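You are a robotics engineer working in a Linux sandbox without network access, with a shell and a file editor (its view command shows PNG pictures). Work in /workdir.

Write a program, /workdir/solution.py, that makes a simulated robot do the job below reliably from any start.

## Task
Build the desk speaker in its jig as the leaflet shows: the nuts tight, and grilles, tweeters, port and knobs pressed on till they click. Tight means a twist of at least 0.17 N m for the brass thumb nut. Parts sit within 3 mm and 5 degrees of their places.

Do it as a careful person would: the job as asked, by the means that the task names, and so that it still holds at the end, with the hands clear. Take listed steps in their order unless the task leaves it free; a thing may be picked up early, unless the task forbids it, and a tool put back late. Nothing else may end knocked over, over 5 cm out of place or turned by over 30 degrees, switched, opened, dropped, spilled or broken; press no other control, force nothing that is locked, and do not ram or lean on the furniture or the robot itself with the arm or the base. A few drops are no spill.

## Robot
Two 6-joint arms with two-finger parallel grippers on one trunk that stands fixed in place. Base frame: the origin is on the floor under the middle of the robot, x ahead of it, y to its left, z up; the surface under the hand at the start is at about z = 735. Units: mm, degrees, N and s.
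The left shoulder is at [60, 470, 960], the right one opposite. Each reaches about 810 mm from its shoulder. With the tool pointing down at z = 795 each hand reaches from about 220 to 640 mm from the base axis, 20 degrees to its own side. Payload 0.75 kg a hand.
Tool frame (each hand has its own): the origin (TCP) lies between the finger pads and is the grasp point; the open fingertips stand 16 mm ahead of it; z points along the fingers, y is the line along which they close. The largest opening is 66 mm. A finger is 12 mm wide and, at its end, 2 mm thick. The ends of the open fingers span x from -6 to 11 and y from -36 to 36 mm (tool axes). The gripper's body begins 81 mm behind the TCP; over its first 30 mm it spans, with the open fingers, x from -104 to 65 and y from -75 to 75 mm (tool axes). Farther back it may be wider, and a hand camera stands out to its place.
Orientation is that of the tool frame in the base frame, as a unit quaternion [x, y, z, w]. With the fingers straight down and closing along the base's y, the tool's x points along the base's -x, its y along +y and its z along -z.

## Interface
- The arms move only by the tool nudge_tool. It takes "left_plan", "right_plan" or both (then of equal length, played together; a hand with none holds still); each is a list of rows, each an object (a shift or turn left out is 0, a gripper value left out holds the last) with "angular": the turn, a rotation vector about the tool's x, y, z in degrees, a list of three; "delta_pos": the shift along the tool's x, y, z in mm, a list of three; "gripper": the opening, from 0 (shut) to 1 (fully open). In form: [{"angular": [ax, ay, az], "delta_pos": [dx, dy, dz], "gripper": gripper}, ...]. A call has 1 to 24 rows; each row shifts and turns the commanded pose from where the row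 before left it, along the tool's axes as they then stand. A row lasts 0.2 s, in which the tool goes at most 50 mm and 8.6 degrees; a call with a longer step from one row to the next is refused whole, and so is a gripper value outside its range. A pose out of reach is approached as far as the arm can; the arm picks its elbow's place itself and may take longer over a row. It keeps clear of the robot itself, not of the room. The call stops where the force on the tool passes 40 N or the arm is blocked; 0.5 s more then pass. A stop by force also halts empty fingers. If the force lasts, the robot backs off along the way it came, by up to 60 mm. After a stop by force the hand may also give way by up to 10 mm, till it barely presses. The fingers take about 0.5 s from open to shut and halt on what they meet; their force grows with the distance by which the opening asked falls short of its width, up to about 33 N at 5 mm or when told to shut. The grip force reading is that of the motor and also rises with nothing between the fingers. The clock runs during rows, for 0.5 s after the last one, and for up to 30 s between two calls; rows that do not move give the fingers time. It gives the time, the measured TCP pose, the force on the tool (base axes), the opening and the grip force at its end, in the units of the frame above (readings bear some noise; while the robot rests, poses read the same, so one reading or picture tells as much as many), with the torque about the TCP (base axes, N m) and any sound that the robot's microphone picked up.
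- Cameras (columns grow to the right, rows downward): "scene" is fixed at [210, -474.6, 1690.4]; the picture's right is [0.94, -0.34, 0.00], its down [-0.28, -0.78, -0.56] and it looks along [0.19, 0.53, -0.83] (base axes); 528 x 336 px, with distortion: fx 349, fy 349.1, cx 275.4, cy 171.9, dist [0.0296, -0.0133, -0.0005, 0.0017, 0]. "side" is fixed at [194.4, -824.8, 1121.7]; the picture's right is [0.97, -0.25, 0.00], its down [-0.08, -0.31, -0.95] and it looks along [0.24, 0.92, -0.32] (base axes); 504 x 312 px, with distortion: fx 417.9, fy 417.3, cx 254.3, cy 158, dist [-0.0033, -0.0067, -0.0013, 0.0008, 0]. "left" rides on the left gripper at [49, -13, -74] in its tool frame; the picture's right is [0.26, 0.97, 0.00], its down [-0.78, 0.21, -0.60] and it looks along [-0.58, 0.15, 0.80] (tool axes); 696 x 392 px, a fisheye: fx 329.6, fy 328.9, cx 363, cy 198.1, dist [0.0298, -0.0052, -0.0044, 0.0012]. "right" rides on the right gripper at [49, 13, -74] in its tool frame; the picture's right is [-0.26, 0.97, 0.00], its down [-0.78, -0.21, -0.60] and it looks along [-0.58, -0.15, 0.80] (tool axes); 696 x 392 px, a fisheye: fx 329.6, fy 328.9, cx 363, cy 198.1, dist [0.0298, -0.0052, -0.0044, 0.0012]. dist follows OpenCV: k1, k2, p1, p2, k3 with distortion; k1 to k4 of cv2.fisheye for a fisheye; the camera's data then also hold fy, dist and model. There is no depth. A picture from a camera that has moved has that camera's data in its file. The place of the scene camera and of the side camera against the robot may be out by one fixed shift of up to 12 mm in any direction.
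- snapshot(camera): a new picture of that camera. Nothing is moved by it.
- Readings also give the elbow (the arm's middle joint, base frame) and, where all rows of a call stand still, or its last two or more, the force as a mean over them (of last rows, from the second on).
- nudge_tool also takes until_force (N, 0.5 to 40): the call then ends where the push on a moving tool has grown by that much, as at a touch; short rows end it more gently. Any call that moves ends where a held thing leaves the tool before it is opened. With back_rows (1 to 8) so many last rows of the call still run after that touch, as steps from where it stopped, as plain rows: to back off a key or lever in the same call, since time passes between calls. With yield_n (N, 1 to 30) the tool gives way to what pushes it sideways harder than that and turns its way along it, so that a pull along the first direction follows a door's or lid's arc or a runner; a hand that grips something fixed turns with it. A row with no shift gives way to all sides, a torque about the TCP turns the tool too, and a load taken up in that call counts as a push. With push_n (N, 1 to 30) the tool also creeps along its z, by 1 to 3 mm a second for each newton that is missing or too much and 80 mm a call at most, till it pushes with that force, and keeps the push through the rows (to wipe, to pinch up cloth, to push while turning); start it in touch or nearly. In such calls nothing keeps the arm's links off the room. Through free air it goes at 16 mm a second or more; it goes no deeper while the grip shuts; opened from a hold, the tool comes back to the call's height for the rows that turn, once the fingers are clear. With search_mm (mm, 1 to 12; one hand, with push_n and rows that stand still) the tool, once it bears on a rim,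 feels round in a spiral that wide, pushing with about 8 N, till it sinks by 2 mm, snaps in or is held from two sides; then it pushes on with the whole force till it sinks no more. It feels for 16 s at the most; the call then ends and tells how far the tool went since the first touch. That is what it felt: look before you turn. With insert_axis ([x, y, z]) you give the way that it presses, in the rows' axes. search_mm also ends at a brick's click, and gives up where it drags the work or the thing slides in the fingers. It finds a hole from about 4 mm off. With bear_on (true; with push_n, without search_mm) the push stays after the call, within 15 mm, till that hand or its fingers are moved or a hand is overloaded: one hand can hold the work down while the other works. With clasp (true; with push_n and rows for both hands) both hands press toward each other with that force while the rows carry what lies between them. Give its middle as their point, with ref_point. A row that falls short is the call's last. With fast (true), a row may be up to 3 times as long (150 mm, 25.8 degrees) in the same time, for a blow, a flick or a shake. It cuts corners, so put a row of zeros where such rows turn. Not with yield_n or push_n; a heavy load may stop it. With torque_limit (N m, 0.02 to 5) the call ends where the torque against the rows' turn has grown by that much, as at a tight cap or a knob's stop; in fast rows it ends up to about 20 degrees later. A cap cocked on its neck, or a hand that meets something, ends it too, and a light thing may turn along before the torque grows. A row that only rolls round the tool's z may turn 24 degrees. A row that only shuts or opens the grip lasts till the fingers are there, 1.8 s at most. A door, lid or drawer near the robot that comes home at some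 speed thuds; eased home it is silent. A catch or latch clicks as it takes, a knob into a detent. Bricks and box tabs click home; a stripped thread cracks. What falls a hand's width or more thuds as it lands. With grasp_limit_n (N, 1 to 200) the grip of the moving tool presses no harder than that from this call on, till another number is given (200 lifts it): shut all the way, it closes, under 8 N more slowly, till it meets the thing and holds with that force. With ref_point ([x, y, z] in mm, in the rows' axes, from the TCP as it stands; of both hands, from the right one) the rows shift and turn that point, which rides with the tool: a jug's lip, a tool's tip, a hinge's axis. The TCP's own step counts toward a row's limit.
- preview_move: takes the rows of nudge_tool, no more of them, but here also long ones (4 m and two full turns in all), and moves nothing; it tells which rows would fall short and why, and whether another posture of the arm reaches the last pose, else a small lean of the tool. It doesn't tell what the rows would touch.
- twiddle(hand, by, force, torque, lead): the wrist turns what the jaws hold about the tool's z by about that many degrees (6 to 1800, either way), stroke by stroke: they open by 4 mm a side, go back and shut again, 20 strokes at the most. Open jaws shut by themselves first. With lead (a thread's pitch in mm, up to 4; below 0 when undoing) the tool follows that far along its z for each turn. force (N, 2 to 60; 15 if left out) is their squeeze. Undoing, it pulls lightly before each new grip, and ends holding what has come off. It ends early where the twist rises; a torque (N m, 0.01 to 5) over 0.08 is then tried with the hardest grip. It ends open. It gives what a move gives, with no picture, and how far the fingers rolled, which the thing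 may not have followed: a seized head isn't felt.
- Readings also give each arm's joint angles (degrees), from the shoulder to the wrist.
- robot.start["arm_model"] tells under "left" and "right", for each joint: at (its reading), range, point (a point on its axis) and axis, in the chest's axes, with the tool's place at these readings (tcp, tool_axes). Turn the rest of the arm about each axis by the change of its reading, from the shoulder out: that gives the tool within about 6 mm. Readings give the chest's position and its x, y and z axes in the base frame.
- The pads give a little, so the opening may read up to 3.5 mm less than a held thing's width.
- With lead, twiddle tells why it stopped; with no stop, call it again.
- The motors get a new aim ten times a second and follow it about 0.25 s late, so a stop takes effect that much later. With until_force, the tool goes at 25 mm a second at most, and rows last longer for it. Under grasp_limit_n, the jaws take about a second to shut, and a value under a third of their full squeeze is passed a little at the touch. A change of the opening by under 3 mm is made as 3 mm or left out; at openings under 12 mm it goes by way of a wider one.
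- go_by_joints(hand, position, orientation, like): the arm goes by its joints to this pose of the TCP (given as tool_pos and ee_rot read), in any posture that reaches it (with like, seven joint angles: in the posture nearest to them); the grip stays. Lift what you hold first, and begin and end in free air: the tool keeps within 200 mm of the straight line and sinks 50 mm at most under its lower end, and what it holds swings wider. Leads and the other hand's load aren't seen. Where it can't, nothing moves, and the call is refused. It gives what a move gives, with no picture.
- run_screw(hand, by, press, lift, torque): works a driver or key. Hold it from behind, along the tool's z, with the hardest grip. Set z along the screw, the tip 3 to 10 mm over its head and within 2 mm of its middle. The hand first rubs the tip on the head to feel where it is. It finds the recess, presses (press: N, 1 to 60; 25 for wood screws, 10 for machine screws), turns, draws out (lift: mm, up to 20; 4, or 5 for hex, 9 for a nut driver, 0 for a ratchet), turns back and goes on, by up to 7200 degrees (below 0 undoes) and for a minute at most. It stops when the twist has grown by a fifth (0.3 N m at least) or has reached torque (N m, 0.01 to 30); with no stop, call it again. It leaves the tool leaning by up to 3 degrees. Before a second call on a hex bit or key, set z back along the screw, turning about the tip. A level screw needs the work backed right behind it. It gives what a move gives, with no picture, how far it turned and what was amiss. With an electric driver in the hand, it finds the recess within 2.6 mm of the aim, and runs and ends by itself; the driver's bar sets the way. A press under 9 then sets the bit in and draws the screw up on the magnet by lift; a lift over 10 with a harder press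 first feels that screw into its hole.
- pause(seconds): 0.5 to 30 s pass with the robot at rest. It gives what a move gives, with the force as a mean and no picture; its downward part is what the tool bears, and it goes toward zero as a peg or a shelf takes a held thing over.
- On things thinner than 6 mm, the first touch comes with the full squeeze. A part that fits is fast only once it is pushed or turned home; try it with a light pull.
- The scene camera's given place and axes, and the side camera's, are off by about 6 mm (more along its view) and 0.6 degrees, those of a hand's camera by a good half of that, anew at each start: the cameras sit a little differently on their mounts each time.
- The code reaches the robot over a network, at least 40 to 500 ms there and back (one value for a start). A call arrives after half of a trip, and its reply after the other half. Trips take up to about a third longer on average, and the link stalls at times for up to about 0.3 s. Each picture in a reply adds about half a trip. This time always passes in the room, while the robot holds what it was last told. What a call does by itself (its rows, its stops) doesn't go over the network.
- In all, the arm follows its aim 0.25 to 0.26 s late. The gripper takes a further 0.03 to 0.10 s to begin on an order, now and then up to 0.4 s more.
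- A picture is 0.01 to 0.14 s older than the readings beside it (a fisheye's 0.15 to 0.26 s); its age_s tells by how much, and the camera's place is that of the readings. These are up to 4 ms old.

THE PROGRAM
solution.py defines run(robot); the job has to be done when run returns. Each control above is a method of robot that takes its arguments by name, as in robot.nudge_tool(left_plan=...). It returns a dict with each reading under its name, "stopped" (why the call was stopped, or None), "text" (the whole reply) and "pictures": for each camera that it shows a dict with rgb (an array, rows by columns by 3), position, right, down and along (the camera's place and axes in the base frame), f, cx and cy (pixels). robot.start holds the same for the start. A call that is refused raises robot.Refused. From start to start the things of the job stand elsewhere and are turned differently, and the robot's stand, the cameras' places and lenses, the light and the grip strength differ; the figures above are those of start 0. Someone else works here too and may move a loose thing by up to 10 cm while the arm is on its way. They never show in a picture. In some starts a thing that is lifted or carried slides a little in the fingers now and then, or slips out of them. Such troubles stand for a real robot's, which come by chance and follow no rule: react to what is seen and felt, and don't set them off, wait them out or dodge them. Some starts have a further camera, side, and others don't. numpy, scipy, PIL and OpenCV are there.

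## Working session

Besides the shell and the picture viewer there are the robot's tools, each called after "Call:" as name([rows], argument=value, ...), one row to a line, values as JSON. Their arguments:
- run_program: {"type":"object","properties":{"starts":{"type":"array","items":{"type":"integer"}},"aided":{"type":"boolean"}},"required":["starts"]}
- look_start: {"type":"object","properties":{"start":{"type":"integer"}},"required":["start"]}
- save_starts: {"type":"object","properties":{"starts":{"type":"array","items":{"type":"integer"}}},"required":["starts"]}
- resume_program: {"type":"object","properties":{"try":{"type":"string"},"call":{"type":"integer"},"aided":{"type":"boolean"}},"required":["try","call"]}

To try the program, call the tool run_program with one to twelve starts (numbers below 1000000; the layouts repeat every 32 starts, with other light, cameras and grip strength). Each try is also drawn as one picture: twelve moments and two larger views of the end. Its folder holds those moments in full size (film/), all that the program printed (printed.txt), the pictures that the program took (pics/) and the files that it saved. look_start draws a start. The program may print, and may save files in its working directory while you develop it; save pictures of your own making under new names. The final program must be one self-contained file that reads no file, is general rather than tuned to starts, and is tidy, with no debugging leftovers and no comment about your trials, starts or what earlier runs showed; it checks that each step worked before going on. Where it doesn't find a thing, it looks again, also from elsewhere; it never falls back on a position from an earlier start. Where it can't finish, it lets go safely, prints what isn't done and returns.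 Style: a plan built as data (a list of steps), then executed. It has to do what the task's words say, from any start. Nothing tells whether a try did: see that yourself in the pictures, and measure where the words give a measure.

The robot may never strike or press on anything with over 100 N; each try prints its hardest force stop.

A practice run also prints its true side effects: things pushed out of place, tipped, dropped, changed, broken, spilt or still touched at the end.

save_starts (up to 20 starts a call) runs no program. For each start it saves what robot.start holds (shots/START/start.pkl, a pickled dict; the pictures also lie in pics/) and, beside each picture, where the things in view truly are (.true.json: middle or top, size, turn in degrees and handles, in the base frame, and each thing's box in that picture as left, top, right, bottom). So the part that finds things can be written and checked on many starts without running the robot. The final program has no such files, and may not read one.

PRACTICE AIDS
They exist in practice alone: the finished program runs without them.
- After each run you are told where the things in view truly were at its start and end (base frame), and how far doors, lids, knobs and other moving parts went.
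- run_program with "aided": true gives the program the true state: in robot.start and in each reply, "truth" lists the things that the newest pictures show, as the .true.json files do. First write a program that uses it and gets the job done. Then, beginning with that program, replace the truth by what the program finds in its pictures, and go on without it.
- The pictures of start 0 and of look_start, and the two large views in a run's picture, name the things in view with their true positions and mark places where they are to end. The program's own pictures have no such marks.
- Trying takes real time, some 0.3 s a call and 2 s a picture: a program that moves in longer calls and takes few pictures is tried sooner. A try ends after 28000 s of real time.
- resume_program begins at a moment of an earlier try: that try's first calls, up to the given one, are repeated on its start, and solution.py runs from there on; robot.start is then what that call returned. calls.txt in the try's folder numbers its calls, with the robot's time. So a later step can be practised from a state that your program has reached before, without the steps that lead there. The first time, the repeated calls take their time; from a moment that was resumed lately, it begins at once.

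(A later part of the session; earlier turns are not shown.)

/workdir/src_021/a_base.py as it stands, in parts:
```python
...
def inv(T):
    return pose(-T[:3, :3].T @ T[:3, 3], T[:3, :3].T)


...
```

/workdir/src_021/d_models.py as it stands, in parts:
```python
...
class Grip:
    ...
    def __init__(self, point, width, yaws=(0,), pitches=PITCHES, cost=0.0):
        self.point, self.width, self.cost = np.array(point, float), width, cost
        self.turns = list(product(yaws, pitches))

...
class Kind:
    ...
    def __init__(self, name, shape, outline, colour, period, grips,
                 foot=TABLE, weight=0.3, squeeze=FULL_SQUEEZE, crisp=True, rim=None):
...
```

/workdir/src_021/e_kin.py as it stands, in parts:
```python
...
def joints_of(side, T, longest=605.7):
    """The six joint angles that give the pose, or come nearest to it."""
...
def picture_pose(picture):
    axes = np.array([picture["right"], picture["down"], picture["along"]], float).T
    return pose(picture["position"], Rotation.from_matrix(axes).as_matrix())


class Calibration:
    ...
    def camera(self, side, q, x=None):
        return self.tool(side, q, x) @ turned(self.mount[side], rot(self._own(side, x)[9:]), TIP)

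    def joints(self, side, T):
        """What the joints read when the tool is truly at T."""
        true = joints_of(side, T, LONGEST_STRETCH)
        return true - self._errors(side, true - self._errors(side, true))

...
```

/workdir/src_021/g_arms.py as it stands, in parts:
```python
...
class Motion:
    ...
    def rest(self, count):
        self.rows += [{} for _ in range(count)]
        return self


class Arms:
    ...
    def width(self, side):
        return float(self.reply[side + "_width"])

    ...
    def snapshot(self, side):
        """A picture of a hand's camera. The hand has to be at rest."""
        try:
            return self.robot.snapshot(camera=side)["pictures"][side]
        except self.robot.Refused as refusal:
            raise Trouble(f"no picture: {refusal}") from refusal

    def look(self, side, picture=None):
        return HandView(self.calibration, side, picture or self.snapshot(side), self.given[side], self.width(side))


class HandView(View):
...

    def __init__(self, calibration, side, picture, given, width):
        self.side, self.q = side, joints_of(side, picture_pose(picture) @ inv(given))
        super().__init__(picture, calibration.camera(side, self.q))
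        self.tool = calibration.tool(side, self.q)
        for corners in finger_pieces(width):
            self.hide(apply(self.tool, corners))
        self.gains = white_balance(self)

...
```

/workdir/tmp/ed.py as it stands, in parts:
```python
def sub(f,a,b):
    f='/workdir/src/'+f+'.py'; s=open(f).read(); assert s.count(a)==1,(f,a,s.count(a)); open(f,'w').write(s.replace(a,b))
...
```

```bash
cd /workdir; cat src/j_move.py; cat tmp/devtail.py; cat tmp/n8.py; cat tmp/n6.py
```

```text
# ---------------------------------------------------------------------------------------------
# Getting about, and looking
# ---------------------------------------------------------------------------------------------

LOOK_BACK = 58.0
# How a part may sit otherwise in the grip, as it was taken and after a slide: twists in tool axes if crisp, else in its own.
CRISP_LEEWAYS = [1.2, 0.5, 1.2, 0.8, 1.0, 0.8], [4.0, 0.8, 5.0, 2.0, 9.0, 2.0]
ROUND_LEEWAYS = [1.2, 0.5, 1.2, 0.1, 0.1, 0.1], [4.0, 0.8, 5.0, 0.1, 0.1, 0.1]
VAGUE_LEEWAYS = [3.0, 0.5, 0.6, 0.4, 1.0, 0.4], [4.0, 0.6, 2.5, 0.4, 9.0, 0.4]
SHIFTS = [(0, 0, 0, 0, 0, 0), (0, 0, 4, 0, 0, 0), (4, 0, 0, 0, 0, 0), (-4, 0, 0, 0, 0, 0)]
PIVOTS = [(0, 0, 0, 0, 7, 0), (0, 0, 0, 0, -7, 0)]
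SWING_LEEWAY = [0.6, 0.4, 0.6, 0.4, 8.0, 0.4]
ROUND_PIVOTS, PIVOT_LEEWAY = [(0, 0, 0, 0, angle, 0) for angle in range(-40, 41, 8) if angle], [2, 0.6, 2.5, 0.1, 9, 0.1]
# How a part may sit otherwise in its seat, as twists in the base's axes.
SEAT_LEEWAYS = {DIVIDER: [1, 0.5, 6, 0.4, 3, 0.4], PAD: [3, 3, 0.7, 0.3, 0.3, 3]}


def covariance(T, leeway):
    """A leeway that is given in a pose's axes, as a covariance in the base's."""
    axes = np.kron(np.eye(2), T[:3, :3])
    return axes @ np.diag(np.square(leeway)) @ axes.T


def station(side, x, y, z, yaw=0.0, pitch=0.0):
    """A pose of the left hand, or its mirror image for the right one."""
    return pose((x, MIRROR[side] * y, z), pointing(MIRROR[side] * yaw, pitch))


def parking(side):
    return station(side, 330, 430, 1000)


def vantage(side, point, height, turn, farthest):
    """A pose from which a hand's camera looks down on a point, clear of the robot's body and of the stands."""
    bearing = np.degrees(np.arctan2(*(point[:2] - SHOULDER[side][:2])[::-1])) + turn
    x, y = point[:2] - 0.15 * height * rot_z(bearing)[:2, 0]
    return pose((np.clip(x, TRUNK_FRONT + 100, farthest), y, point[2] + height), pointing(bearing, -5))


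def overlook(part, hold):
    """A pose behind the grasp from which the whole of the part shows between the open fingers, a divider's face too."""
    kind = part.kind
    along = apply(inv(hold.G), kind.shape.rigid_edges[:, :3])[:, 0]
    back = np.clip(max(along.mean() + 10, along.max() - 22), 0, 55)
    aside = -40 * MIRROR[hold.side] * (kind is DIVIDER)
    return part.T @ hold.G @ pose((back, aside, hold.grip.point[2] - kind.height - LOOK_BACK))


class Scout:
    """Moves the hands over the bench and keeps track of where things are."""

    def __init__(self, robot):
        self.arms = Arms(robot)
        self.calibration = self.arms.calibration
        self.bench = Bench(self.calibration)
        self.hold = None

    def travel(self, side, goal, part=None, opening=None, rest=3):
        """Takes a hand, with the part that it may hold, over everything on the way to a pose."""
        arms, relief = self.arms, self.bench.relief(part)
        other = SIDES[1 - SIDES.index(side)]
        if distance(arms.tool(other), parking(other)) > 40 and distance(goal, parking(side)) > 1:
            self.travel(other, parking(other), rest=0)
        points = hand_points(side, round(max(opening or 0, arms.width(side))))
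        droop = np.zeros(len(points))
        if part:
            load = apply(inv(self.hold.G), part.kind.shape.rigid_edges[:, :3])
            points, droop = np.vstack([points, load]), np.r_[droop, 4 + 0.12 * np.linalg.norm(load - PINCH, axis=1)]
        start = arms.tool(side)
        samples = [arms.path(side, start, goal)(s) for s in np.linspace(0, 1, 30)]
        wanting = [relief.depths(apply(T, points) - droop[:, None] * UP)[-1] + 14 for T in samples]
        level = max([T[2, 3] + more for T, more in zip(samples, wanting) if more > 0], default=0)
        if level > start[2, 3] + 2:
            arms.rise(side, level - start[2, 3], 20)
        arms.anchor(side)
        start, above = arms.tool(side), lifted(goal, max(0, level - goal[2, 3]))
        path, last = arms.path(side, start, above), level < goal[2, 3] + 2
        allowed = [relief.overreach(apply(T, points)) for T in (start, above)]

        def clear_of_stands(s):
            excess = relief.overreach(apply(path(s), points)) - np.interp(s, (0, 1), allowed)
            return shifted(path(s), np.array([-max(excess, 0), 0, 0]))

        if not (arms.follow(side, clear_of_stands, TRAVEL, opening, rest * last)
                and (last or arms.go(side, goal, 20, rest=rest))):
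            raise Trouble(f"the {side} arm was stopped on its way")

    def close_in(self, side, goal, opening):
        """Takes an empty hand a short way to a pose: straight where nothing is in between."""
        arms, relief = self.arms, self.bench.relief()
        path, points = arms.path(side, arms.tool(side), goal), hand_points(side, opening)
        depths = [relief.depths(apply(path(s), points))[1] for s in np.linspace(0, 1, 12)]
        if max(depths) > max(0, depths[-1]):
            arms.go(side, lifted(goal, (arms.tool(side) - goal)[2, 3]), GENTLE, opening=opening)
        arms.go(side, goal, GENTLE, opening=opening, rest=3)

    def look_over(self, part, hold):
        """A picture from behind a grasp."""
        T = overlook(part, hold)
        depth = self.bench.relief().depths(apply(T, hand_points(hold.side, FULL_OPENING)))[2]
        self.travel(hold.side, lifted(T, max(0, depth + 4)), opening=FULL_OPENING)
        return self.arms.look(hold.side)

    def look_along(self, side):
        """A picture along the cabinet from one of its ends, in which the table behind it shows too."""
        x, y = self.bench.cabinet[:2, 3] * (1, MIRROR[side])
        self.travel(side, station(side, x + 30, y + 215, 985, -80), opening=FULL_OPENING)
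        return self.arms.look(side)

    def survey(self):
        """Finds the cameras' mounts, the cabinet and the kit's parts."""
        arms, bench, pictures = self.arms, self.bench, {side: [] for side in SIDES}
        for side in SIDES:
            arms.anchor(side)
        for left, right, wanted in ((290, 290, True), (480, 100, True), (290, 290, False), (100, 480, True)):
            arms.go_both({"left": station("left", 350, left, 1035, 0, -14),
                          "right": station("right", 350, right, 1035, 0, -14)}, rest=3)
            for side in SIDES * wanted:
                pictures[side].append(arms.snapshot(side))
        for side in SIDES:
            self.calibration.mount[side] = find_mount([arms.robot.start["pictures"][side], *pictures[side]], arms.given[side])
        views = [arms.look(side, picture) for side in SIDES for picture in pictures[side]]
        if not bench.find_cabinet(views):
            raise Trouble("the cabinet is not in sight")
        views += [self.look_along(side) for side in SIDES]
        bench.calibrate(views)
        bench.find_parts(views)
        trace("calibration", self.calibration.x)
        trace("lacking", [kind.name for kind in bench.lacking()])

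    def glance(self, kind, point, height, turn, reach):
        """Looks down on a point. Gives the quality of the likeliest part of a kind within a reach of it, and that part."""
        side, relief = min(SIDES, key=lambda side: np.linalg.norm(point - SHOULDER[side])), self.bench.relief()
        T = vantage(side, point, height, turn * MIRROR[side], relief.stands - 105)
        self.arms.rise(side, max(0, TABLE + 130 - self.arms.tool(side)[2, 3]), 20)
        self.travel(side, lifted(T, max(0, relief.top_under(T[:3, 3]) + 35 - T[2, 3])), opening=FULL_OPENING)
        view = self.arms.look(side)
        score, part = self.bench.find_stray(view, kind, point, reach)
        trace("look for", kind.name, point, score, part and (part.kind.tilt, part.T[:3, 3], yaw_of(part.T)))
        trace_fit("stray", view, [(part.kind.shape, part.T)] if part else [])
        return score, part

    def look_for(self, kind, near=None):
        """Looks for a part about a place, then all over the bench, and then again from other sides and less strictly."""
        grid = [self.bench.cabinet[:3, 3] + (x, y, 0) for x in (-170, -40, 90) for y in range(-440, 441, 220)]
        if near is not None:
            grid.sort(key=lambda point: np.linalg.norm(point - near))
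            grid[:0] = [np.array([near[0] + x, near[1], TABLE]) for x in (0, 70, -70)]
        for count, point in enumerate(grid * 2):
            again = count // len(grid)
            turn, least = 35 * ((count + again) % 3 - 1), min(0.45, KIT.get(kind, KIT[FULL_RACK])[1]) * (1 - 0.2 * again)
            first, part = self.glance(kind, point, 170, turn, 170)
            if first > 0.85 * least:
                second, part = self.glance(kind, part.T[:3, 3], 100 + part.kind.radius, turn / 2, 30 + part.kind.radius)
                if second > 0.85 * least and first + 2 * second > 3 * least:
                    self.bench.parts.append(part)
                    return part
        raise Trouble(f"no {kind.name} is to be seen")

    def sight(self, view, part, radius, leeway):
        """Finds a standing part near where it was. Tells whether the picture shows it there."""
        kind, others, T = part.kind, self.bench.things(part) + self.bench.fixtures, part.T
        leeway = [leeway, leeway, 2.5, 0.5, 0.5, 0.01 if kind.round else leeway]
        fit = view.search(kind.shape, T, leeway, apply(T, kind.middle), radius, others)
        score = quality(view, kind, fit, others) if fit.count else 0.0
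        trace("sight", kind.name, fit.share, fit.count, score, twist_between(T, fit.T, T[:3, 3]))
        trace_fit("sight", view, [(kind.shape, fit.T)], others)
        if score < 0.38:
            return False
        ray = apply(fit.T, kind.level * UP) - view.eye
        higher = (fit.T - T)[2, 3]
        part.T = shifted(fit.T, ray / ray[2] * (0.6 * kind.crisp * np.clip(higher, -4, 4) - higher))
        return True

    def see_held(self, view, part):
        """Finds how the part sits in the fingers. Gives the share of its edges that show."""
        hold, kind = self.hold, part.kind
        shape = pad_shape(self.arms.width(hold.side) + 0.75) if kind is PAD else kind.shape
        T, pads = view.tool @ inv(hold.G), apply(view.tool, PINCH)
        axes = np.kron(np.eye(2), view.tool[:3, :3])
        leeways = ROUND_LEEWAYS if kind.round else CRISP_LEEWAYS if kind.crisp else VAGUE_LEEWAYS
        tight, loose = (covariance(view.tool if kind.crisp else T, leeway) for leeway in leeways)

        def best_from(twists, leeway):
            return max((view.fit(shape, twisted(T, axes @ twist, pads), leeway, pads, (), (12, 8, 5, 3, 2), T)
                        for twist in twists), key=lambda fit: fit.share)

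        kept = view.fit(shape, T, tight, pads, (), (8, 5, 3, 2))
        best = max(Fit(T, share=0.3), kept, key=lambda fit: fit.share)
        slid = best_from(SHIFTS + PIVOTS * (not kind.round), loose)
        trace("held", kind.name, best.share, best.count, axes.T @ twist_between(T, best.T, pads),
              slid.share, axes.T @ twist_between(T, slid.T, pads))
        best = slid if slid.share > best.share + 0.12 else best
        if kind.round:
            pivoted = best_from(ROUND_PIVOTS, covariance(view.tool, PIVOT_LEEWAY))
            at_rim = np.radians(angle_between(T, pivoted.T)) * kind.size[0] / 2
            if pivoted.share > max(best.share, slid.share) + 0.06 and at_rim > 1.5:
                best = pivoted
                trace("pivoted", best.share, axes.T @ twist_between(T, best.T, pads))
        trace_fit("held", view, [(shape, best.T)])
        hold.G, part.T = inv(best.T) @ view.tool, best.T
        return best.share if best.count else kept.share

    def see_swing(self, view, part, cabinet):
        """Finds how far a part that is part way into the cabinet has swung about the fingers' pads."""
        shape, others = part.kind.shape, [(self.bench.host, cabinet)]
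        T, pads = view.tool @ inv(self.hold.G), apply(view.tool, PINCH)
        leeway = covariance(view.tool, SWING_LEEWAY)
        best = max((view.fit(shape, turned(T, rot(angle * view.tool[:3, 1]), pads), leeway, pads, others, (8, 5, 3, 2), T)
                    for angle in range(-12, 13, 3)), key=lambda fit: fit.share)
        trace("swing", best.share, best.count, twist_between(T, best.T, pads))
        trace_fit("swing", view, [(shape, best.T)], others)
        self.hold.G, part.T = inv(best.T) @ view.tool, best.T

    def see_host(self, view, *without):
        """Finds the cabinet in a picture. Gives the fit, or None."""
        shape, T, others = self.bench.host, self.bench.cabinet, self.bench.others(*without)
        fit = view.search(shape, T, [3, 3, 2.5, 0.7, 0.7, 1.0], apply(view.tool, TIP), 20, others)
        trace("host", fit.share, fit.count, twist_between(T, fit.T, apply(view.tool, TIP)))
        trace_fit("host", view, [(shape, fit.T)] + [
            pair for pair in others if np.linalg.norm(pair[1][:3, 3] - apply(view.tool, TIP)) < 90], others)
        return fit if fit.share > 0.35 and fit.count > 20 else None

    def see_seated(self, view, part, seat):
        """Finds a part about a pose in the cabinet's axes. Gives that pose and the part's as they show, or None."""
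        kind, believed = part.kind, self.bench.cabinet
        host = kind is not BAFFLE and self.see_host(view, part)
        cabinet = host.T if host else believed
        others = [(shape, cabinet @ inv(believed) @ T) for shape, T in self.bench.things(part)]
        T = cabinet @ seat
        middle = apply(T, kind.middle)
        leeway = np.array(SEAT_LEEWAYS.get(kind, [3, 3, 4, 3, 3, 0.01 if kind.round else 3]))
        fit = view.fit(kind.shape, T, leeway, middle, others, (8, 5, 3, 2))
        if kind is DIVIDER:
            wedged = [view.fit(kind.shape, twisted(T, np.array([0, 0, height, 0, tilt, 0]), middle), leeway,
                               middle + height * UP, others, (12, 8, 5, 3, 2))
                      for height in range(6, 55, 6) for tilt in (0, -5, 5)]
            best = max((fit, *wedged), key=lambda fit: fit.share * fit.count * ((fit.T - T)[2, 3] > -4))
            fit = best if best.share > fit.share + 0.08 or (fit.T - T)[2, 3] < -4 else fit
        elif fit.share < 0.6:
            wider = view.search(kind.shape, T, leeway * (2, 2, 1, 1, 1, 2), middle, 30, others)
            fit = wider if wider.share > fit.share + 0.1 else fit
        score = quality(view, kind, fit, others) if fit.count else 0.0
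        trace("seated", kind.name, fit.share, fit.count, score, twist_between(T, fit.T, middle))
        trace_fit("seated", view, [(kind.shape, fit.T)], others)
        if score < 0.2:
            return None
        part.T = believed @ inv(cabinet) @ fit.T
        return T, fit.T



# ---- development only ----
import pickle as _pickle, traceback as _traceback, time as _time
np.set_printoptions(suppress=True, precision=2, linewidth=250)
_LOG, _STATE = [], {"calls": 0, "time": 0.0, "file": None}


def _short(x):
    if isinstance(x, (float, np.floating)): return "%.2f" % x
    if isinstance(x, np.ndarray): return "[" + " ".join("%.1f" % v if abs(v) >= 10 else "%.2f" % v for v in x.ravel()) + "]"
    if isinstance(x, tuple): return "(" + " ".join(map(_short, x)) + ")"
    return str(x)


def trace(*a):
    if _STATE["file"] is None: _STATE["file"] = open("trace.txt", "w")
    print("%d %.0fs" % (_STATE["calls"], _STATE["time"]), *map(_short, a), file=_STATE["file"], flush=True)


def trace_fit(tag, view, things, others=()):
    im = (255 * (np.clip(view.image, 0, 255) / 255.) ** .8 * np.where(view.free, 1, .8)[..., None]).astype(np.uint8)[..., ::-1]
    z = cv2.warpAffine(im, np.array([[2, 0, 0], [0, 2, 0]], float), (1392, 784), flags=cv2.INTER_CUBIC)
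    for sh, T in things:
        rows, st = sh.seen(view, T, [o for o in others if o[1] is not T], most=5000)
        if not len(rows): continue
        px, n = view.normals(apply(T, rows[:, :3]), rows[:, 3:6] @ T[:3, :3].T); off, m = view.edge_offsets(px, n, st, 2)
        for p, o, k in zip(px, off, m):
            cv2.circle(z, tuple(np.rint(p * 32).astype(int)), 18, (0, 255, 0) if abs(o) < 1 and k > .02 else (255, 0, 255), -1, cv2.LINE_AA, 4)
    cv2.imwrite("o%04d_%s.jpg" % (_STATE["calls"], tag), z, [cv2.IMWRITE_JPEG_QUALITY, 85])
    _LOG.append(dict(fit=tag, call=_STATE["calls"], side=view.side, q=view.q, cam=view.T, tool=view.tool, poses=[T for _, T in things]))


class _Proxy:
    def __init__(self, robot):
        self._robot, self.start, self.Refused = robot, robot.start, robot.Refused
        _LOG.append(dict(start=self._slim(robot.start)))

    @staticmethod
    def _slim(r):
        r = dict(r)
        if r.get("pictures"): r["pictures"] = {c: {k: v for k, v in p.items() if k != "rgb"} for c, p in r["pictures"].items()}
        return r

    def __getattr__(self, name):
        def call(**kw):
            _STATE["calls"] += 1
            if _STATE["time"] > _STATE.get("limit", 2750): raise RuntimeError("time limit")
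            try: r = getattr(self._robot, name)(**kw)
            except self.Refused as e:
                trace("REFUSED", name, str(e)[:200]); _LOG.append(dict(name=name, kw=kw, refused=str(e))); raise
            _STATE["time"] = r.get("time", _STATE["time"])
            _LOG.append(dict(name=name, kw=kw, reply=self._slim(r)))
            odd = [l for l in r["text"].split("\n") if l and not (l.startswith(("left_", "right_", "chest", "time", "stops so far")) or "joints allow" in l)]
            if name != "snapshot" and (odd or r.get("stopped")): trace("SAID", name, r.get("stopped"), " | ".join(odd)[:420])
            return r
        return call


_FULL = list(PLAN)


def _variant_short():
    _STATE["limit"] = 900


def _variant_stud():
    def run_down(self, part, step, seat, height):
        self.hold.G = self.hold.planned
        self.regrip(lifted(seat, height), 0)
        height += self.nut_rise(part, lifted(step.seat, height), False)
        self.stroke(lifted(seat, height), 0, NUT.squeeze)
        self.let_go(part)
    Builder.run_down, _STATE["limit"] = run_down, 1000


def _variant_drop():
    _STATE["limit"], _STATE["drop"] = 1000, True


def _drop_test(builder):
    arms, bench = builder.arms, builder.bench
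    rng = np.random.default_rng(int(sum(arms.robot.start["left_tool_pos"])))
    kinds = [NUT, DRIVER, GRILLE, PORT, TWEETER, KNOB]
    for kind in [kinds[i] for i in rng.permutation(6)]:
        try:
            options = []
            for part in bench.loose(kind):
                planner = Planner(bench, part)
                taking, places = planner.taking(planner.holds, part.T), [T for T in planner.free_places() if T[0, 3] > TRUNK_FRONT + 85][:5]
                for hold in shortlist(taking):
                    for T, yaw, pitch in product(places, range(-90, 91, 30), (70, 55, 40)):
                        U = pose(T[:3, 3] + 75 * UP, pointing(yaw, pitch))
                        options.append((taking[hold][0] + posture_cost(hold.side, U, *planner.limits[hold.side]) + 0.1 * abs(pitch - hold.pitch - 65)
                                        + planner.relief.penalty(apply(U, hand_points(hold.side, 66))), part, hold, taking[hold][1], U, pitch))
            cost, part, hold, turn, U, pitch = min(options, key=lambda o: o[0])
            trace("DROP", kind.name, cost, hold.side, hold.pitch, pitch, U[:3, 3])
            builder.pick(part, Leg(0, hold, None, turn, pose()))
            builder.travel(hold.side, U, part)
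            arms.unload(hold.side)
            arms.play(Motion(arms, hold.side).grip(66).rest(8))
            part = builder.recover(part, kind)
            for _ in range(4):
                if part.kind is kind: break
                try: builder.attempt(*builder.choose(Step(kind, (0, 0, 0)), [part]))
                except Trouble as trouble: trace("TROUBLE", kind.name, trouble)
                part = builder.recover(part, kind)
            trace("RESULT", part.kind.name, part.T[:3, 3])
        except (Trouble, ValueError) as trouble:
            trace("FAILED", kind.name, trouble)
            with suppress(Trouble): builder.put_down()


def _run(robot):
    builder = Builder(robot)
    builder.survey()
    if _STATE.get("drop"): return _drop_test(builder)
    try: builder.prepare(_FULL)
    except Trouble as trouble:
        print(trouble); trace("FAILED prepare", trouble)
        with suppress(Trouble): builder.put_down()
    for step in PLAN:
        try:
            builder.fit(step)
        except Trouble as trouble:
            print(trouble); trace("FAILED", step.kind.name, trouble)
            with suppress(Trouble): builder.put_down()
    builder.withdraw()


def run(robot):
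    global PLAN
    key = tuple(round(v) for v in robot.start["left_tool_pos"])
    near = [k for k in _STEPS if np.abs(np.subtract(k, key)).max() < 3] or [k for k in _STEPS if k == (0, 0, 0)]
    if near:
        PLAN = [PLAN[i] for i in _STEPS[near[0]][0]]
        for name in _STEPS[near[0]][1]: globals()['_variant_' + name]()
    began = _time.time()
    try: _run(_Proxy(robot))
    except Exception: print(_traceback.format_exc()[-900:])
    finally:
        print("robot %.0f s, real %.0f s, %d calls" % (_STATE["time"], _time.time() - began, _STATE["calls"]))
        _pickle.dump(_LOG, open("log.pkl", "wb"))
exec(open('/workdir/solution.py').read().split('# ---- development')[0])
np.set_printoptions(suppress=True,precision=2,linewidth=200)
import pickle,sys
for run in sys.argv[1:]:
  A=pickle.load(open(f'/workdir/runs/{run}/log.pkl','rb')); last=None; D=[]
  for e in A:
    if e.get('name') in('nudge_tool','go_by_joints') and 'reply' in e: last=e['reply']
    if e.get('name')=='snapshot': snap=e['reply']
    if e.get('fit')=='held':
        s=e['side']; R=pose(last[s+'_tool_pos'],Rotation.from_quat(last[s+'_ee_rot']).as_matrix()); q=blended_joints(s,last[s+'_joint angles'],R)
        a,b=chain(s,q)[2],chain(s,e['q'])[2]
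        D.append(np.r_[e['call'],s=='left',(inv(a)@b)[:3,3],(inv(R)@a)[:3,3],(inv(R)@b)[:3,3],np.linalg.norm(np.subtract(snap.get(s+'_tool_pos',last[s+'_tool_pos']),last[s+'_tool_pos']))])
  D=np.array(D)
  for l in (1,0): B=D[D[:,1]==l]; print(run,'left' if l else 'right',len(B),'mean',B[:,2:].mean(0),'sd',B[:,2:5].std(0))
  if len(sys.argv)==2: print(D[(D[:,0]>430)&(D[:,0]<545)]); print(snap.keys())
"""vision error at the last line up"""
import pickle,numpy as np,sys,re,glob,os
from scipy.spatial.transform import Rotation
np.set_printoptions(suppress=True,precision=1,linewidth=200)
def nums(s): return np.array([float(x) for x in re.findall(r'-?\d+\.?\d*',s)])
def errors(run):
  rows=[]
  for r in sorted(os.path.basename(d) for d in glob.glob(f'/workdir/runs/{run}_start*') if os.path.isdir(d)):
    L=[e for e in pickle.load(open(f'/workdir/runs/{r}/log.pkl','rb')) if 'name' in e]
    tr={}
    for l in open(f'/workdir/runs/{r}/trace.txt'):
        w=l.split()
        if w and w[0].isdigit(): tr.setdefault(int(w[0]),[]).append(w[2:])
    legs=[(n,t) for n in sorted(tr) for t in tr[n] if t[0]=='LEG']
    def get(n,name): return [np.array(t['centre']+[t['yaw'],t['tilt']]) for t in L[n-1].get('reply',{}).get('truth',[]) if name in t['name']]
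    for (n,t),(m,_) in zip(legs,legs[1:]+[(len(L),0)]):
        if t[1]!='nut' or t[3]!='screw_on': continue
        side=t[4]; seat=nums(' '.join(t[7:]))[4:6]
        later=[p[:2]-get(k,'baffle')[0][:2] for k in range(n,len(L)) for p in get(k,'nut') if np.linalg.norm(p[:2]-seat)<8 and 820<=p[2]<=826 and p[4]==0 and get(k,'baffle')][:150]
        if len(later)<8: continue
        for k in range(n+1,m):
            lu=[q for q in tr.get(k,[]) if q[0]=='line']
            if not lu: continue
            miss=nums(' '.join(lu[0]))
            if miss[2]<-8: continue
            N=[p for p in get(k-1,'nut') if np.linalg.norm(p[:2]-seat)<12]; B=[get(j,'baffle')[0][:2] for j in range(k-4,k+1) if get(j,'baffle')]
            if not N or not B: continue
            S=np.mean(later,0)+np.mean(B,0)
            R=Rotation.from_quat(L[k-2]['reply'][side+'_ee_rot']).as_matrix(); y=R[:2,1]/np.linalg.norm(R[:2,1]); x=np.array([-y[1],y[0]]); x*=np.sign(x@R[:2,0])
            e=N[0][:2]-S+miss[:2]; dh=N[0][2]-820-(14.3-miss[2]); host=nums(' '.join([q for q in tr[k] if q[0]=='host'][0]))
            rows.append((r,k,side,int(t[5]),e@x,e@y,dh,host[1],host[2:4]@x,host[4],N[0][4]))
  return rows
if __name__=='__main__':
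  for run in sys.argv[1:]:
    rows=errors(run); A=np.array([r[3:] for r in rows],float)
    for lo,hi in((-20,8),(12,50)):
        B=A[(A[:,0]>=lo)&(A[:,0]<=hi)]; print(run,lo,hi,len(B),'mean',B[:,1:4].mean(0),'sd',B[:,1:4].std(0),'corr with host x,z',np.corrcoef(B[:,1],B[:,5])[0,1].round(2),np.corrcoef(B[:,1],B[:,6])[0,1].round(2))
    for r in rows:
        if np.hypot(r[4],r[5])>2.2: print('  ',r[0][9:],r[1],r[2],r[3],np.array(r[4:]))
```

```bash
cd /workdir/tmp; cat ed.py; cat > e1.py <<'EOF'
exec(open('ed.py').read())
sub('g_arms','''        """A picture of a hand's camera. The hand has to be at rest."""
        try:
            return self.robot.snapshot(camera=side)["pictures"][side]''','''        """A picture of a hand's camera, with the joint readings. The hand has to be at rest."""
        try:
            return dict(self.robot.snapshot(camera=side)["pictures"][side], joints=self.joints(side))''')
sub('g_arms','''picture or self.snapshot(side), self.given[side], self.width(side))''','''picture or self.snapshot(side), self.width(side))''')
sub('g_arms','''    def __init__(self, calibration, side, picture, given, width):
        self.side, self.q = side, joints_of(side, picture_pose(picture) @ inv(given))''','''    def __init__(self, calibration, side, picture, width):
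        self.side, self.q = side, picture["joints"]''')
EOF
python e1.py; grep -n "given" ../src/*; cat ../src/d_models.py | sed -n 1,225p
```

```text
def sub(f,a,b):
    f='/workdir/src/'+f+'.py'; s=open(f).read(); assert s.count(a)==1,(f,a,s.count(a)); open(f,'w').write(s.replace(a,b))
def block(f,a,b,new):
    f='/workdir/src/'+f+'.py'; s=open(f).read(); assert s.count(a)==1,(f,a,s.count(a)); i=s.index(a); j=s.index(b,i+1) if b else len(s); open(f,'w').write(s[:i]+new+s[j:])
../src/e_kin.py:156:def find_mount(pictures, given):
../src/e_kin.py:158:    view = View(dict(pictures[0], rgb=np.max([picture["rgb"] for picture in pictures], 0)), given)
../src/e_kin.py:165:    trace("mount", best.share, twist_between(given, inv(best.T) @ given, TIP))
../src/e_kin.py:166:    return inv(best.T) @ given
../src/g_arms.py:143:        self.given = {side: inv(self.reading(side)) @ picture_pose(robot.start["pictures"][side]) for side in SIDES}
../src/j_move.py:20:    """A leeway that is given in a pose's axes, as a covariance in the base's."""
../src/j_move.py:122:            self.calibration.mount[side] = find_mount([arms.robot.start["pictures"][side], *pictures[side]], arms.given[side])

# ---------------------------------------------------------------------------------------------
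# The kit. Each part's origin is the middle of its underside, its axes are the cabinet's when fitted
# ---------------------------------------------------------------------------------------------

GREY, PLY, WALNUT, SHADOW = (165, 165, 162), (235, 190, 130), (125, 85, 55), (45, 35, 25)
BLACK, BRASS, SILVER, WHITE = (35, 33, 32), (215, 165, 45), (215, 215, 215), (235, 232, 222)
RED, GREEN, BLUE, FOAM = (200, 25, 28), (20, 125, 55), (15, 100, 200), (215, 200, 105)
STEEL, DOME = (150, 155, 147), (70, 68, 68)

CABINET_FOOT = TABLE - 0.7
FLOOR, RIM, FACE, STUD_TOP, SHAFT_TOP = 8.8, 69.7, 78.7, 87.0, 89.8
END_WALL = 135.5
SIGNS = (1, -1)
STUDS = [(-50, 120), (50, 120), (-50, -120), (50, -120)]


def cabinet_solids():
    solids = [box((-61, 61), (-131, 131), (0, FLOOR), (200, 160, 110), False)]
    solids += [cylinder(x, y, (RIM, STUD_TOP), 5, SILVER) for x, y in STUDS]
    for s in SIGNS:
        solids += [box((s * 61, s * 70), (-140, 140), (0, RIM), WALNUT),
                   box((-61, 61), (s * 131, s * 140), (0, RIM), WALNUT),
                   box((s * 60.99, s * 61), (-131, 131), (FLOOR, FLOOR + 0.01), WALNUT),
                   box((-61, 61), (s * 130.99, s * 131), (FLOOR, FLOOR + 0.01), WALNUT),
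                   cylinder(16, s * 21, (FLOOR, 17.7), 4, (170, 115, 20)),
                   box((-48.2, -3.8), (s * 33.9, s * 36.7), (FLOOR, 16.3), BLACK),
                   box((-48.2, -45.4), (s * 14.4, s * 36.7), (FLOOR, 16.3), BLACK),
                   box((-6.6, -3.8), (s * 14.4, s * 36.7), (FLOOR, 16.3), BLACK)]
        for u in SIGNS:
            solids += [box((u * 39.3, u * 61), (s * 109.3, s * 131), (FLOOR, RIM), PLY)]
            solids += [box((u * 55.1, u * 61), (s * 42 + k * 3.4, s * 42 + k * 8.5), (FLOOR, 66.9), PLY)
                       for k in SIGNS]
    return solids


def baffle_solids(z=0.0):
    holes = [(-26, 0, 28)] + [(x, y, 6.3) for x, y in STUDS]
    for s in SIGNS:
        holes += [(-18, s * 78, 42), (38, s * 78, 24), (39, s * 16, 9)]
    return [box((-70, 70), (-140, 140), (z, z + 9), (245, 195, 125))] + [
        spot(x, y, z + 9, diameter, SHADOW) for x, y, diameter in holes]


def closed_cabinet_solids():
    return [box((-70, 70), (-140, 140), (0, RIM), WALNUT), *baffle_solids(RIM),
            *[cylinder(x, y, (FACE, STUD_TOP), 5, SILVER) for x, y in STUDS],
            *[cylinder(39, s * 16, (FACE, SHAFT_TOP - 1), 6, STEEL) for s in SIGNS]]


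def amplifier_solids():
    solids = [box(span(0, 44.4), span(0, 56.8), (0, 1.6), GREEN), box((-19.1, -5.1), span(0, 21.6), (1.6, 20.5), BLACK)]
    for s in SIGNS:
        solids += [box(span(8, 17.3), span(s * 16, 15.3), (1.6, 24.55), (60, 130, 85), False),
                   box(span(8, 17.3), span(s * 16, 15.3), (24.55, 24.6), WHITE),
                   cylinder(8, s * 16, (24.6, 78.5), 6, STEEL), spot(8, s * 16, 80.5, 4.2, WHITE),
                   spot(-15, s * 21, 1.6, 4.3, (75, 85, 72))]
    return solids


def pad_shape(width):
    return Cushion(78, width, 28, FOAM)


FULL_SQUEEZE, LIGHT_SQUEEZE = 200, 6
OUTWARD_PITCHES = (0, 8, 16, 20, 24, 28, 32, 40)
PITCHES = OUTWARD_PITCHES + (-10, -20, -30)
TOPPLED_PITCHES = (-38, -30, -20, -10, 0, 12, 24, 34, 44)


class Grip:
    """Where the fingertips go on a part, how the hand may be turned there, and what counts against it."""

    def __init__(self, point, width, yaws=(0,), pitches=PITCHES, cost=0.0):
        self.point, self.width, self.cost = np.array(point, float), width, cost
        self.turns = list(product(yaws, pitches))

    def tool(self, yaw, pitch):
        """The tool's pose in the part's axes, with the fingertips' lowest corner at the grip's height."""
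        R = pointing(yaw, pitch)
        return pose(self.point + TIP_HALF_WIDTH * abs(R[2, 0]) * UP - R @ TIP, R)


class Kind:
    """A sort of part.

    outline: the height and size of its plainest rim. period: the least turn that leaves it the same.
    foot: the height that it lies at in the kit. crisp: whether its edges tell how far away it is.
    rim: the opening at which the fingertips bear on its rim, to press it home."""

    def __init__(self, name, shape, outline, colour, period, grips,
                 foot=TABLE, weight=0.3, squeeze=FULL_SQUEEZE, crisp=True, rim=None):
        self.name, self.shape, self.colour = name, shape, np.array(colour, float)
        self.level, self.size, self.period, self.grips = outline[0], outline[1:], period, grips
        self.foot, self.weight, self.squeeze, self.crisp, self.rim = foot, weight, squeeze, crisp, rim
        self.round = len(self.size) == 1
        self.height = self.shape.high[2]
        self.radius = self.size[0] / 2 if self.round else float(np.hypot(*self.shape.high[:2]))
        self.middle, self.tilt = self.height / 2 * UP, 0


class ToppledKind(Kind):
    """A round part as it lies on its side or on its top. The fingers take it across its widest rim, or by its ends."""

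    def __init__(self, kind, tilt):
        shape, width, grips = Toppled(kind.shape, tilt), kind.size[0], []
        pinch = apply(shape.P, (kind.grips[0].point + kind.level * UP) / 2)
        for yaw, pitch in product((0, 180), TOPPLED_PITCHES):
            R = pointing(yaw, pitch)
            point = pinch + R @ (TIP - PINCH) - TIP_HALF_WIDTH * abs(R[2, 0]) * UP
            grips.append(Grip((*point[:2], max(point[2], 1.5)), width, (yaw,), (pitch,)))
        if 80 < tilt < 100:
            grips.append(Grip((0, 0, width / 2 - 5), 2 * shape.high[0], (90, -90)))
        size, period = ((width,), 15) if tilt == 180 else (2 * shape.high[:2], 360)
        super().__init__(f"toppled {kind.name}", shape, (pinch[2], *size), kind.colour, period, grips)
        self.tilt = tilt


def round_kind(name, solids, level, diameter, colour, grip_height, plain=False, **more):
    return Kind(name, Shape(solids, 1.5, plain), (level, diameter), colour, 15, [Grip((0, 0, grip_height), diameter)], **more)


CABINET = Kind("cabinet", Shape(cabinet_solids()), (RIM, 140, 280), (150, 110, 70), 180, [])
CLOSED_CABINET = Shape(closed_cabinet_solids())
# One finger goes into the port's hole, and the more it slants, the farther forward.
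BAFFLE = Kind("baffle", Shape(baffle_solids()), (9, 140, 280), PLY, 360,
              [Grip((-53.8, s * pitch / 5, pitch / 20 - 1), 32.5, (s * 90,), (pitch,), 0.4 * max(0, pitch - 28))
               for s in SIGNS for pitch in (0, 8, 16, 24, 28, 32, 36)], foot=TABLE + 20, weight=2.0)
# By one of its shafts the amplifier can be held from any side on which the other is out of the fingers' way.
SHAFT_GRIPS = [Grip(rot_z(yaw) @ (3, 0, 0) + (8, s * 16, 63), 6, (yaw,), (26, 30, 34, 38, 42, 46), 8.0)
               for s in SIGNS for yaw in range(-90 * s - 105, -90 * s + 106, 15)]
AMPLIFIER = Kind("amplifier", Shape(amplifier_solids(), 2.0, plain=True), (1.6, 44.4, 56.8), (70, 125, 85), 360,
                 [Grip((8, 0, 12), 47.4, (0, 180)), Grip((4, 0, 17), 47.4, (0, 180), cost=0.8),
                  Grip((8, 0, 62), 38, (0, 180), cost=3.5), *SHAFT_GRIPS])
BATTERY = Kind("battery", Shape([box(span(0, 34.7), span(0, 63.2), (1, 18.3), BLUE),
                                 box(span(0, 16.4), span(0, 50.8), (18.3, 18.6), WHITE)], 2.0),
               (17, 37, 66), (100, 150, 210), 180,
               [Grip((0, y, z), 37, (90,), cost=0.03 * abs(y) + 0.2 * (z - 9))
                for y in (0, 10, -10, 20, -20, 26, -26) for z in (9, 12)], weight=0.9)
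# Held off its middle, a divider's near end shows to the camera.
DIVIDER = Kind("divider", Shape([box(span(0, 120), span(0, 5.35), (0, 60), PLY)], 2.0, plain=True),
               (60, 120.8, 6), PLY, 180,
               [Grip((-30, 0, z), 6, pitches=OUTWARD_PITCHES, cost=0.1 * (z - 35)) for z in (35, 43)],
               foot=TABLE + 5, crisp=False)
PAD = Kind("pad", pad_shape(45.5), (28, 78, 46), FOAM, 180,
           [Grip((x, 0, z), 44, pitches=[pitch for pitch in PITCHES if abs(x - 0.85 * pitch) <= 22],
                 cost=0.02 * abs(x) + 0.4 * (z - 18)) for x in (0, 7, -7, 14, -14) for z in (18, 21)],
           weight=0.0, squeeze=LIGHT_SQUEEZE, crisp=False)
NUT = round_kind("nut", [cylinder(0, 0, (0, 3.8), 13.8, BRASS), cylinder(0, 0, (3.8, 12.2), 24.2, BRASS),
                         *[spot(0, 0, z, 6.2, (130, 100, 30)) for z in (-0.02, 12.2)]],
                 12.2, 24.5, BRASS, 3.0, plain=True, squeeze=LIGHT_SQUEEZE)
DRIVER = round_kind("driver", [cylinder(0, 0, (0, 11), 32, BLACK), cylinder(0, 0, (11, 16), 33, BLACK, False),
                               cylinder(0, 0, (16, 21.6), 38, BLACK, False), cylinder(0, 0, (21.6, 29.1), 51.6, SILVER),
                               spot(0, 0, 32.1, 42, SILVER)], 29.1, 51.6, SILVER, 22.0, plain=True)
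GRILLE = round_kind("grille", [cylinder(0, 0, (0, 14.2), 58, (45, 45, 45)), cylinder(0, 0, (-0.02, 0), 54, (12, 12, 12), False),
                               cylinder(0, 0, (-0.04, -0.02), 46, (110, 110, 110), False)], 14.2, 58, (60, 60, 60), 5.0, rim=50)
TWEETER = round_kind("tweeter", [cylinder(0, 0, (0, 10.5), 23, BLACK), cylinder(0, 0, (10.5, 19), 32.3, SILVER),
                                 spot(0, 0, 19, 21.4, DOME), cylinder(0, 0, (19, 24), 8, DOME, False)],
                     19, 32.3, (130, 130, 130), 11.5, rim=27)
PORT = round_kind("port", [cylinder(0, 0, (0, 35.4), 27.4, BLACK), cylinder(0, 0, (35.4, 42.1), 39, (50, 48, 46)),
                           spot(0, 0, 42.1, 26.9, (12, 12, 12)), spot(0, 0, -0.02, 23, (12, 12, 12))], 42.1, 39, BLACK, 35.5, rim=31)
KNOB = round_kind("knob", [cylinder(0, 0, (0, 15.5), 20.2, RED), spot(0, 0, -0.02, 6.3, (80, 10, 12))], 15.5, 20.2, RED, 5.0, rim=8)

RACK_SLOTS = (22, -22)
RACK = Shape([box(span(0, 84), (y + s * 3.5, y + s * 13), (-5, 18), WALNUT, False) for s in SIGNS for y in RACK_SLOTS])
FULL_RACK = Kind("divider rack", Shape(RACK.solids + [box(span(0, 120.8), span(y, 6), (0, 60), PLY) for y in RACK_SLOTS]),
                 (60, 120.8, 50), (150, 115, 70), 180, [], foot=DIVIDER.foot)
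REST = Shape([box(span(0, 96), span(0, 94), (-20, -0.1), PLY)])
JIG = Shape([box((u * 41, u * 86), (s * 105, s * 161), (0, 17), PLY) for u in SIGNS for s in SIGNS])

# ---------------------------------------------------------------------------------------------
# The hand, in tool axes
# ---------------------------------------------------------------------------------------------

MIRROR = {"left": 1, "right": -1}
FULL_OPENING = 66.0
TIP = np.array([4.5, 0.0, 15.0])
TIP_HALF_WIDTH = 5.0
PINCH = TIP - 6 * UP
# Sections through a finger: z, its two ends along x, and its two faces outward of the opening.
FINGER = [(14.3, (-0.5, 9.5), (0.0, 1.8)), (-38.0, (-19.0, 20.1), (4.8, 22.9)),
          (-50.0, (-23.5, 28.0), (5.0, 36.0)), (-81.0, (-34.0, 30.0), (6.0, 38.0))]
# The undersides of the left hand's body, its far bracket and its camera: two ends as x and z, and the span along y.
HAND_FACES = [((-32, -81), (34, -81), (-75, 75)), ((-32, -105), (-104, -98), (-25, 25)),
              ((34, -86), (57, -69), (-30, 1)), ((57, -69), (76, -85), (-30, 1))]


def finger_pieces(width):
    """The corners of the convex pieces of both fingers."""
    return [np.array([(x, s * (width / 2 + y), z) for z, xs, ys in pair for x in xs for y in ys])
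            for s in SIGNS for pair in zip(FINGER, FINGER[1:])]


class FingerOutline:
    """The dark outline of the open fingers, as a hand's own camera sees it."""

    def __init__(self, width):
        (z0, x0, y0), (z1, x1, y1) = FINGER[:2]
        lines = [((x1[0], y1[0], z1), (x0[0], y0[0], z0), 18), ((x0[0], y0[0], z0), (x0[1], y0[0], z0), 4),
                 ((x0[1], y0[1] * 0.7, z0), (x1[1], y1[1], z1), 22)]
        rows = []
        for s in SIGNS:
            for start, end, count in lines:
                start, end = ((np.add(p, (0, width / 2, 0))) * (1, s, 1) for p in (start, end))
                along = np.linspace(0, 1, count + 2)[1:-1, None]
                rows.append(np.c_[start + along * (end - start), np.tile(-s * unit(end - start), (count, 1))])
        self.rows = np.vstack(rows)

    def seen(self, view, T, others=(), most=None):
        return self.rows, unit(np.ones((len(self.rows), 3)))


@cache
def hand_points(side, width):
    """Points spread over the fingers and over the underside of the hand's body."""
    points = []
    for (z0, xs0, ys0), (z1, xs1, ys1) in zip(FINGER, FINGER[1:]):
        for s in np.linspace(0, 1, int((z0 - z1) / 3.5)):
            xs, ys = np.add(xs0, s * np.subtract(xs1, xs0)), np.add(ys0, s * np.subtract(ys1, ys0))
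            points += [(x, sign * (width / 2 + y), z0 + s * (z1 - z0))
                       for x in np.linspace(*xs, 5) for y in ys for sign in SIGNS]
    for start, end, ys in HAND_FACES:
        points += [(x, MIRROR[side] * y, z) for x, z in np.linspace(start, end, 7)
                   for y in np.linspace(*ys, 5 + (ys[1] - ys[0]) // 12)]
    return np.array(points)
```

```bash
cd /workdir; diff src_020/d_models.py src/d_models.py; cat src/c_view.py
```

```text
127c127
<               [Grip((-53.8, s * pitch / 6, pitch / 20 - 1), 32.5, (s * 90,), (pitch,), 0.4 * max(0, pitch - 28))
---
>               [Grip((-53.8, s * pitch / 5, pitch / 20 - 1), 32.5, (s * 90,), (pitch,), 0.4 * max(0, pitch - 28))
149,150c149,151
< NUT = round_kind("nut", [cylinder(0, 0, (0, 3), 10, BRASS, False), cylinder(0, 0, (3, 12.2), 24.3, BRASS),
<                          *[spot(0, 0, z, 6, (130, 100, 30)) for z in (-0.02, 12.2)]], 12.2, 24.5, BRASS, 3.0, plain=True, squeeze=LIGHT_SQUEEZE)
---
> NUT = round_kind("nut", [cylinder(0, 0, (0, 3.8), 13.8, BRASS), cylinder(0, 0, (3.8, 12.2), 24.2, BRASS),
>                          *[spot(0, 0, z, 6.2, (130, 100, 30)) for z in (-0.02, 12.2)]],
>                  12.2, 24.5, BRASS, 3.0, plain=True, squeeze=LIGHT_SQUEEZE)

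# ---------------------------------------------------------------------------------------------
# Pictures, and fitting shapes to their edges
# ---------------------------------------------------------------------------------------------

WIDEST_SEARCH = 50  # pixels


class Fit:
    """A fitted pose: how well it is pinned down, and what share of its edges was found."""

    def __init__(self, T, information=None, share=0.0, count=0):
        self.T, self.information, self.share, self.count = T, information, share, count


class View:
    """One picture of a hand's fisheye camera, with the camera's pose T."""

    def __init__(self, picture, T):
        self.T = T
        self.image = cv2.GaussianBlur(picture["rgb"].astype(np.float32), (0, 0), 0.7)
        self.focal = np.array([picture["f"], picture.get("fy", picture["f"])])
        self.centre = np.array([picture["cx"], picture["cy"]])
        self.dist = np.asarray(picture["dist"], float)
        self.size = np.array(self.image.shape[1::-1])
        self.free = np.zeros(self.image.shape[:2], np.uint8)
        cv2.circle(self.free, tuple(int(c) for c in self.centre), int(1.08 * self.focal[0]), 1, -1)
        self.free[:3] = self.free[-3:] = self.free[:, :3] = self.free[:, -3:] = 0

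    @property
    def eye(self):
        return self.T[:3, 3]

    @cached_property
    def slopes(self):
        """How the colours change along the rows and the columns, with a margin round the picture."""
        soft = cv2.GaussianBlur(self.image, (0, 0), 1.5)
        scale = (self.free / (np.linalg.norm(soft, axis=2) + 60))[..., None].astype(np.float32)
        slopes = np.dstack([np.gradient(soft, axis=1) * scale, np.gradient(soft, axis=0) * scale])
        return np.pad(slopes, [(WIDEST_SEARCH, WIDEST_SEARCH)] * 2 + [(0, 0)])

    def _bent(self, angle):
        return angle * np.polyval(np.r_[self.dist[::-1], 1], angle ** 2)

    def project(self, points):
        local = (points - self.eye) @ self.T[:3, :3]
        radius = np.maximum(np.hypot(local[..., 0], local[..., 1]), 1e-9)
        angle = np.arctan2(radius, local[..., 2])
        bent = np.where(angle < 1.4, self._bent(angle), angle + 0.1)
        return self.centre + self.focal * local[..., :2] * (bent / radius)[..., None]

    def rays(self, pixels):
        flat = (np.asarray(pixels, float) - self.centre) / self.focal
        bent = np.maximum(np.linalg.norm(flat, axis=-1), 1e-9)
        angle = bent
        for _ in range(4):
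            angle = angle + bent - self._bent(angle)
        local = np.concatenate([flat * (np.sin(angle) / bent)[..., None], np.cos(angle)[..., None]], -1)
        return local @ self.T[:3, :3].T

    def on_level(self, pixels, z):
        rays = self.rays(pixels)
        return self.eye + rays * ((z - self.eye[2]) / np.minimum(rays[..., 2:], -1e-3))

    def sample(self, pixels, image=None):
        image = self.image if image is None else image
        grid = np.asarray(pixels, np.float32).reshape(len(pixels), -1, 2)
        values = cv2.remap(image, grid, None, cv2.INTER_LINEAR, borderMode=cv2.BORDER_REPLICATE)
        return values.reshape(np.shape(pixels)[:-1] + image.shape[2:])

    def shows(self, pixels):
        u = np.clip(np.rint(pixels), 0, self.size - 1).astype(int)
        return self.free[u[..., 1], u[..., 0]] > 0

    def hide(self, corners, margin=7):
        """Takes a convex piece of the hand out of what the picture is said to show."""
        along = np.linspace(0, 1, 6)[:, None, None, None]
        pixels = self.project((corners[:, None] * along + corners[None] * (1 - along)).reshape(-1, 3))
        hull = cv2.convexHull(np.rint(pixels).astype(np.int32))
        cv2.fillConvexPoly(self.free, hull, 0)
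        cv2.polylines(self.free, [hull], True, 0, margin)

    def normals(self, points, tangents):
        pixels = self.project(points)
        along = unit(self.project(points + 0.1 * tangents) - pixels)
        return pixels, np.c_[-along[:, 1], along[:, 0]]

    def edge_offsets(self, pixels, normals, steps, reach):
        """How far along its normal each edge lies in the picture, and how marked it is."""
        offsets = np.arange(-reach - 1.5, reach + 1.6, 0.5)
        line = pixels[:, None] + offsets[None, :, None] * normals[:, None]
        aside = np.c_[normals[:, 1], -normals[:, 0]][:, None]
        profile = sum(self.sample(line + k * aside) for k in (-1.2, 0, 1.2)) / 3
        change = profile[:, 2:] - profile[:, :-2]
        size = np.linalg.norm(change, axis=2)
        agreement = np.einsum("nkc,nc->nk", change, steps) / (size + 1e-3) + ~steps.any(1)[:, None]
        slope = size * np.clip(0.25 + 1.5 * agreement, 0, 1) * self.shows(line[:, 1:-1])
        middle = slope[:, 1:-1]
        peak = (middle >= slope[:, :-2]) & (middle > slope[:, 2:])
        marked = middle / (np.linalg.norm(profile[:, 2:-2], axis=2) + 60)
        merit = np.minimum(marked, 0.1) * peak * np.exp(-0.8 * (offsets[2:-2] / reach) ** 2)
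        i, k = np.arange(len(pixels)), merit.argmax(1)
        a, b, c = slope[i, k], slope[i, k + 1], slope[i, k + 2]
        fine = np.clip(0.25 * (c - a) / np.maximum(2 * b - a - c, 1e-6), -0.3, 0.3)
        return offsets[2:-2][k] + fine, marked[i, k] * peak[i, k]

    def fit(self, shape, start, leeway, pivot=None, others=(), reaches=(6, 3, 2), prior=None):
        """Moves the shape from its start pose onto the picture's edges.

        leeway: how far the pose may be from the prior, as a twist about the pivot."""
        prior = start if prior is None else prior
        pivot = prior[:3, 3] if pivot is None else pivot
        stiffness = np.diag(1 / np.square(leeway)) if np.ndim(leeway) == 1 else np.linalg.inv(leeway)
        twist = twist_between(prior, start, pivot)
        for reach in reaches:
            T = twisted(prior, twist, pivot)
            rows, steps = shape.seen(self, T, others)
            if len(rows) < 6:
                return Fit(T)
            points = apply(T, rows[:, :3])
            pixels, normals = self.normals(points, rows[:, 3:6] @ T[:3, :3].T)
            offsets, marked = self.edge_offsets(pixels, normals, steps, reach)
            pull = np.stack([((self.project(points + 0.1 * e) - pixels) * normals).sum(1) * 10
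                             for e in np.eye(3)], 1)
            J = np.hstack([pull, np.radians(np.cross(points - pivot - twist[:3], pull))])
            trust = np.clip((marked - 0.012) / 0.04, 0, 1) * min(1.0, 60 / len(rows))
            change = np.zeros(6)
            for scale in np.geomspace(reach, max(0.5, reach / 6), 7):
                weight = trust / (1 + ((offsets - J @ change) / scale) ** 2) ** 2 / max(0.5, reach / 6) ** 2
                information = J.T @ (J * weight[:, None])
                change = np.linalg.solve(information + stiffness, J.T @ (weight * offsets) - stiffness @ twist)
            twist = twist_between(prior, twisted(T, change, pivot + twist[:3]), pivot)
        found = (np.abs(offsets - J @ change) < 1.0) & (marked > 0.02)
        return Fit(twisted(prior, twist, pivot), information, found.mean(), int(found.sum()))

    def best_shifts(self, shape, T, radius, others=(), count=1):
        """The shifts in the picture that lay most of the shape's edges on matching ones."""
        rows, steps = shape.seen(self, T, others, most=300)
        if len(rows) < 6:
            return []
        pick = np.linspace(0, len(rows) - 1, min(len(rows), 250)).astype(int)
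        rows, steps = rows[pick], steps[pick]
        pixels, normals = self.normals(apply(T, rows[:, :3]), rows[:, 3:6] @ T[:3, :3].T)
        slopes = self.slopes[WIDEST_SEARCH - radius:, WIDEST_SEARCH - radius:]
        total = np.zeros((radius + 1, radius + 1), np.float32)
        for (u, v), normal, step in zip(np.rint(pixels).astype(int), normals, steps):
            patch = slopes[v:v + 2 * radius + 1:2, u:u + 2 * radius + 1:2]
            across = patch[..., :3] * np.float32(normal[0]) + patch[..., 3:] * np.float32(normal[1])
            total += np.clip(across @ np.float32(step) if step.any() else np.abs(across).sum(2) / 2, -0.01, 0.03)
        peaks = np.argwhere(total == cv2.dilate(total, np.ones((5, 5))))
        peaks = peaks[np.argsort(-total[tuple(peaks.T)])[:count]]
        return [(total[v, u] / len(rows) / 0.03, pixels.mean(0), 2.0 * np.array([u, v]) - radius)
                for v, u in peaks]

    def search(self, shape, prior, leeway, pivot, radius, others=(), variants=(), tries=2):
        """Fits a shape that may be far from its prior in the picture."""
        starts = []
        for T in (prior, *variants):
            for score, middle, shift in self.best_shifts(shape, T, radius, others, tries):
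                a, b = self.rays([middle, middle + shift])
                starts.append((score, turned(T, rot(np.degrees(np.cross(a, b))), self.eye)))
        starts.sort(key=lambda start: -start[0])
        fits = [self.fit(shape, T, leeway, pivot, others, (12, 8, 5, 3, 2), prior) for _, T in starts[:tries]]
        return max(fits, key=lambda fit: fit.share, default=Fit(prior))
```

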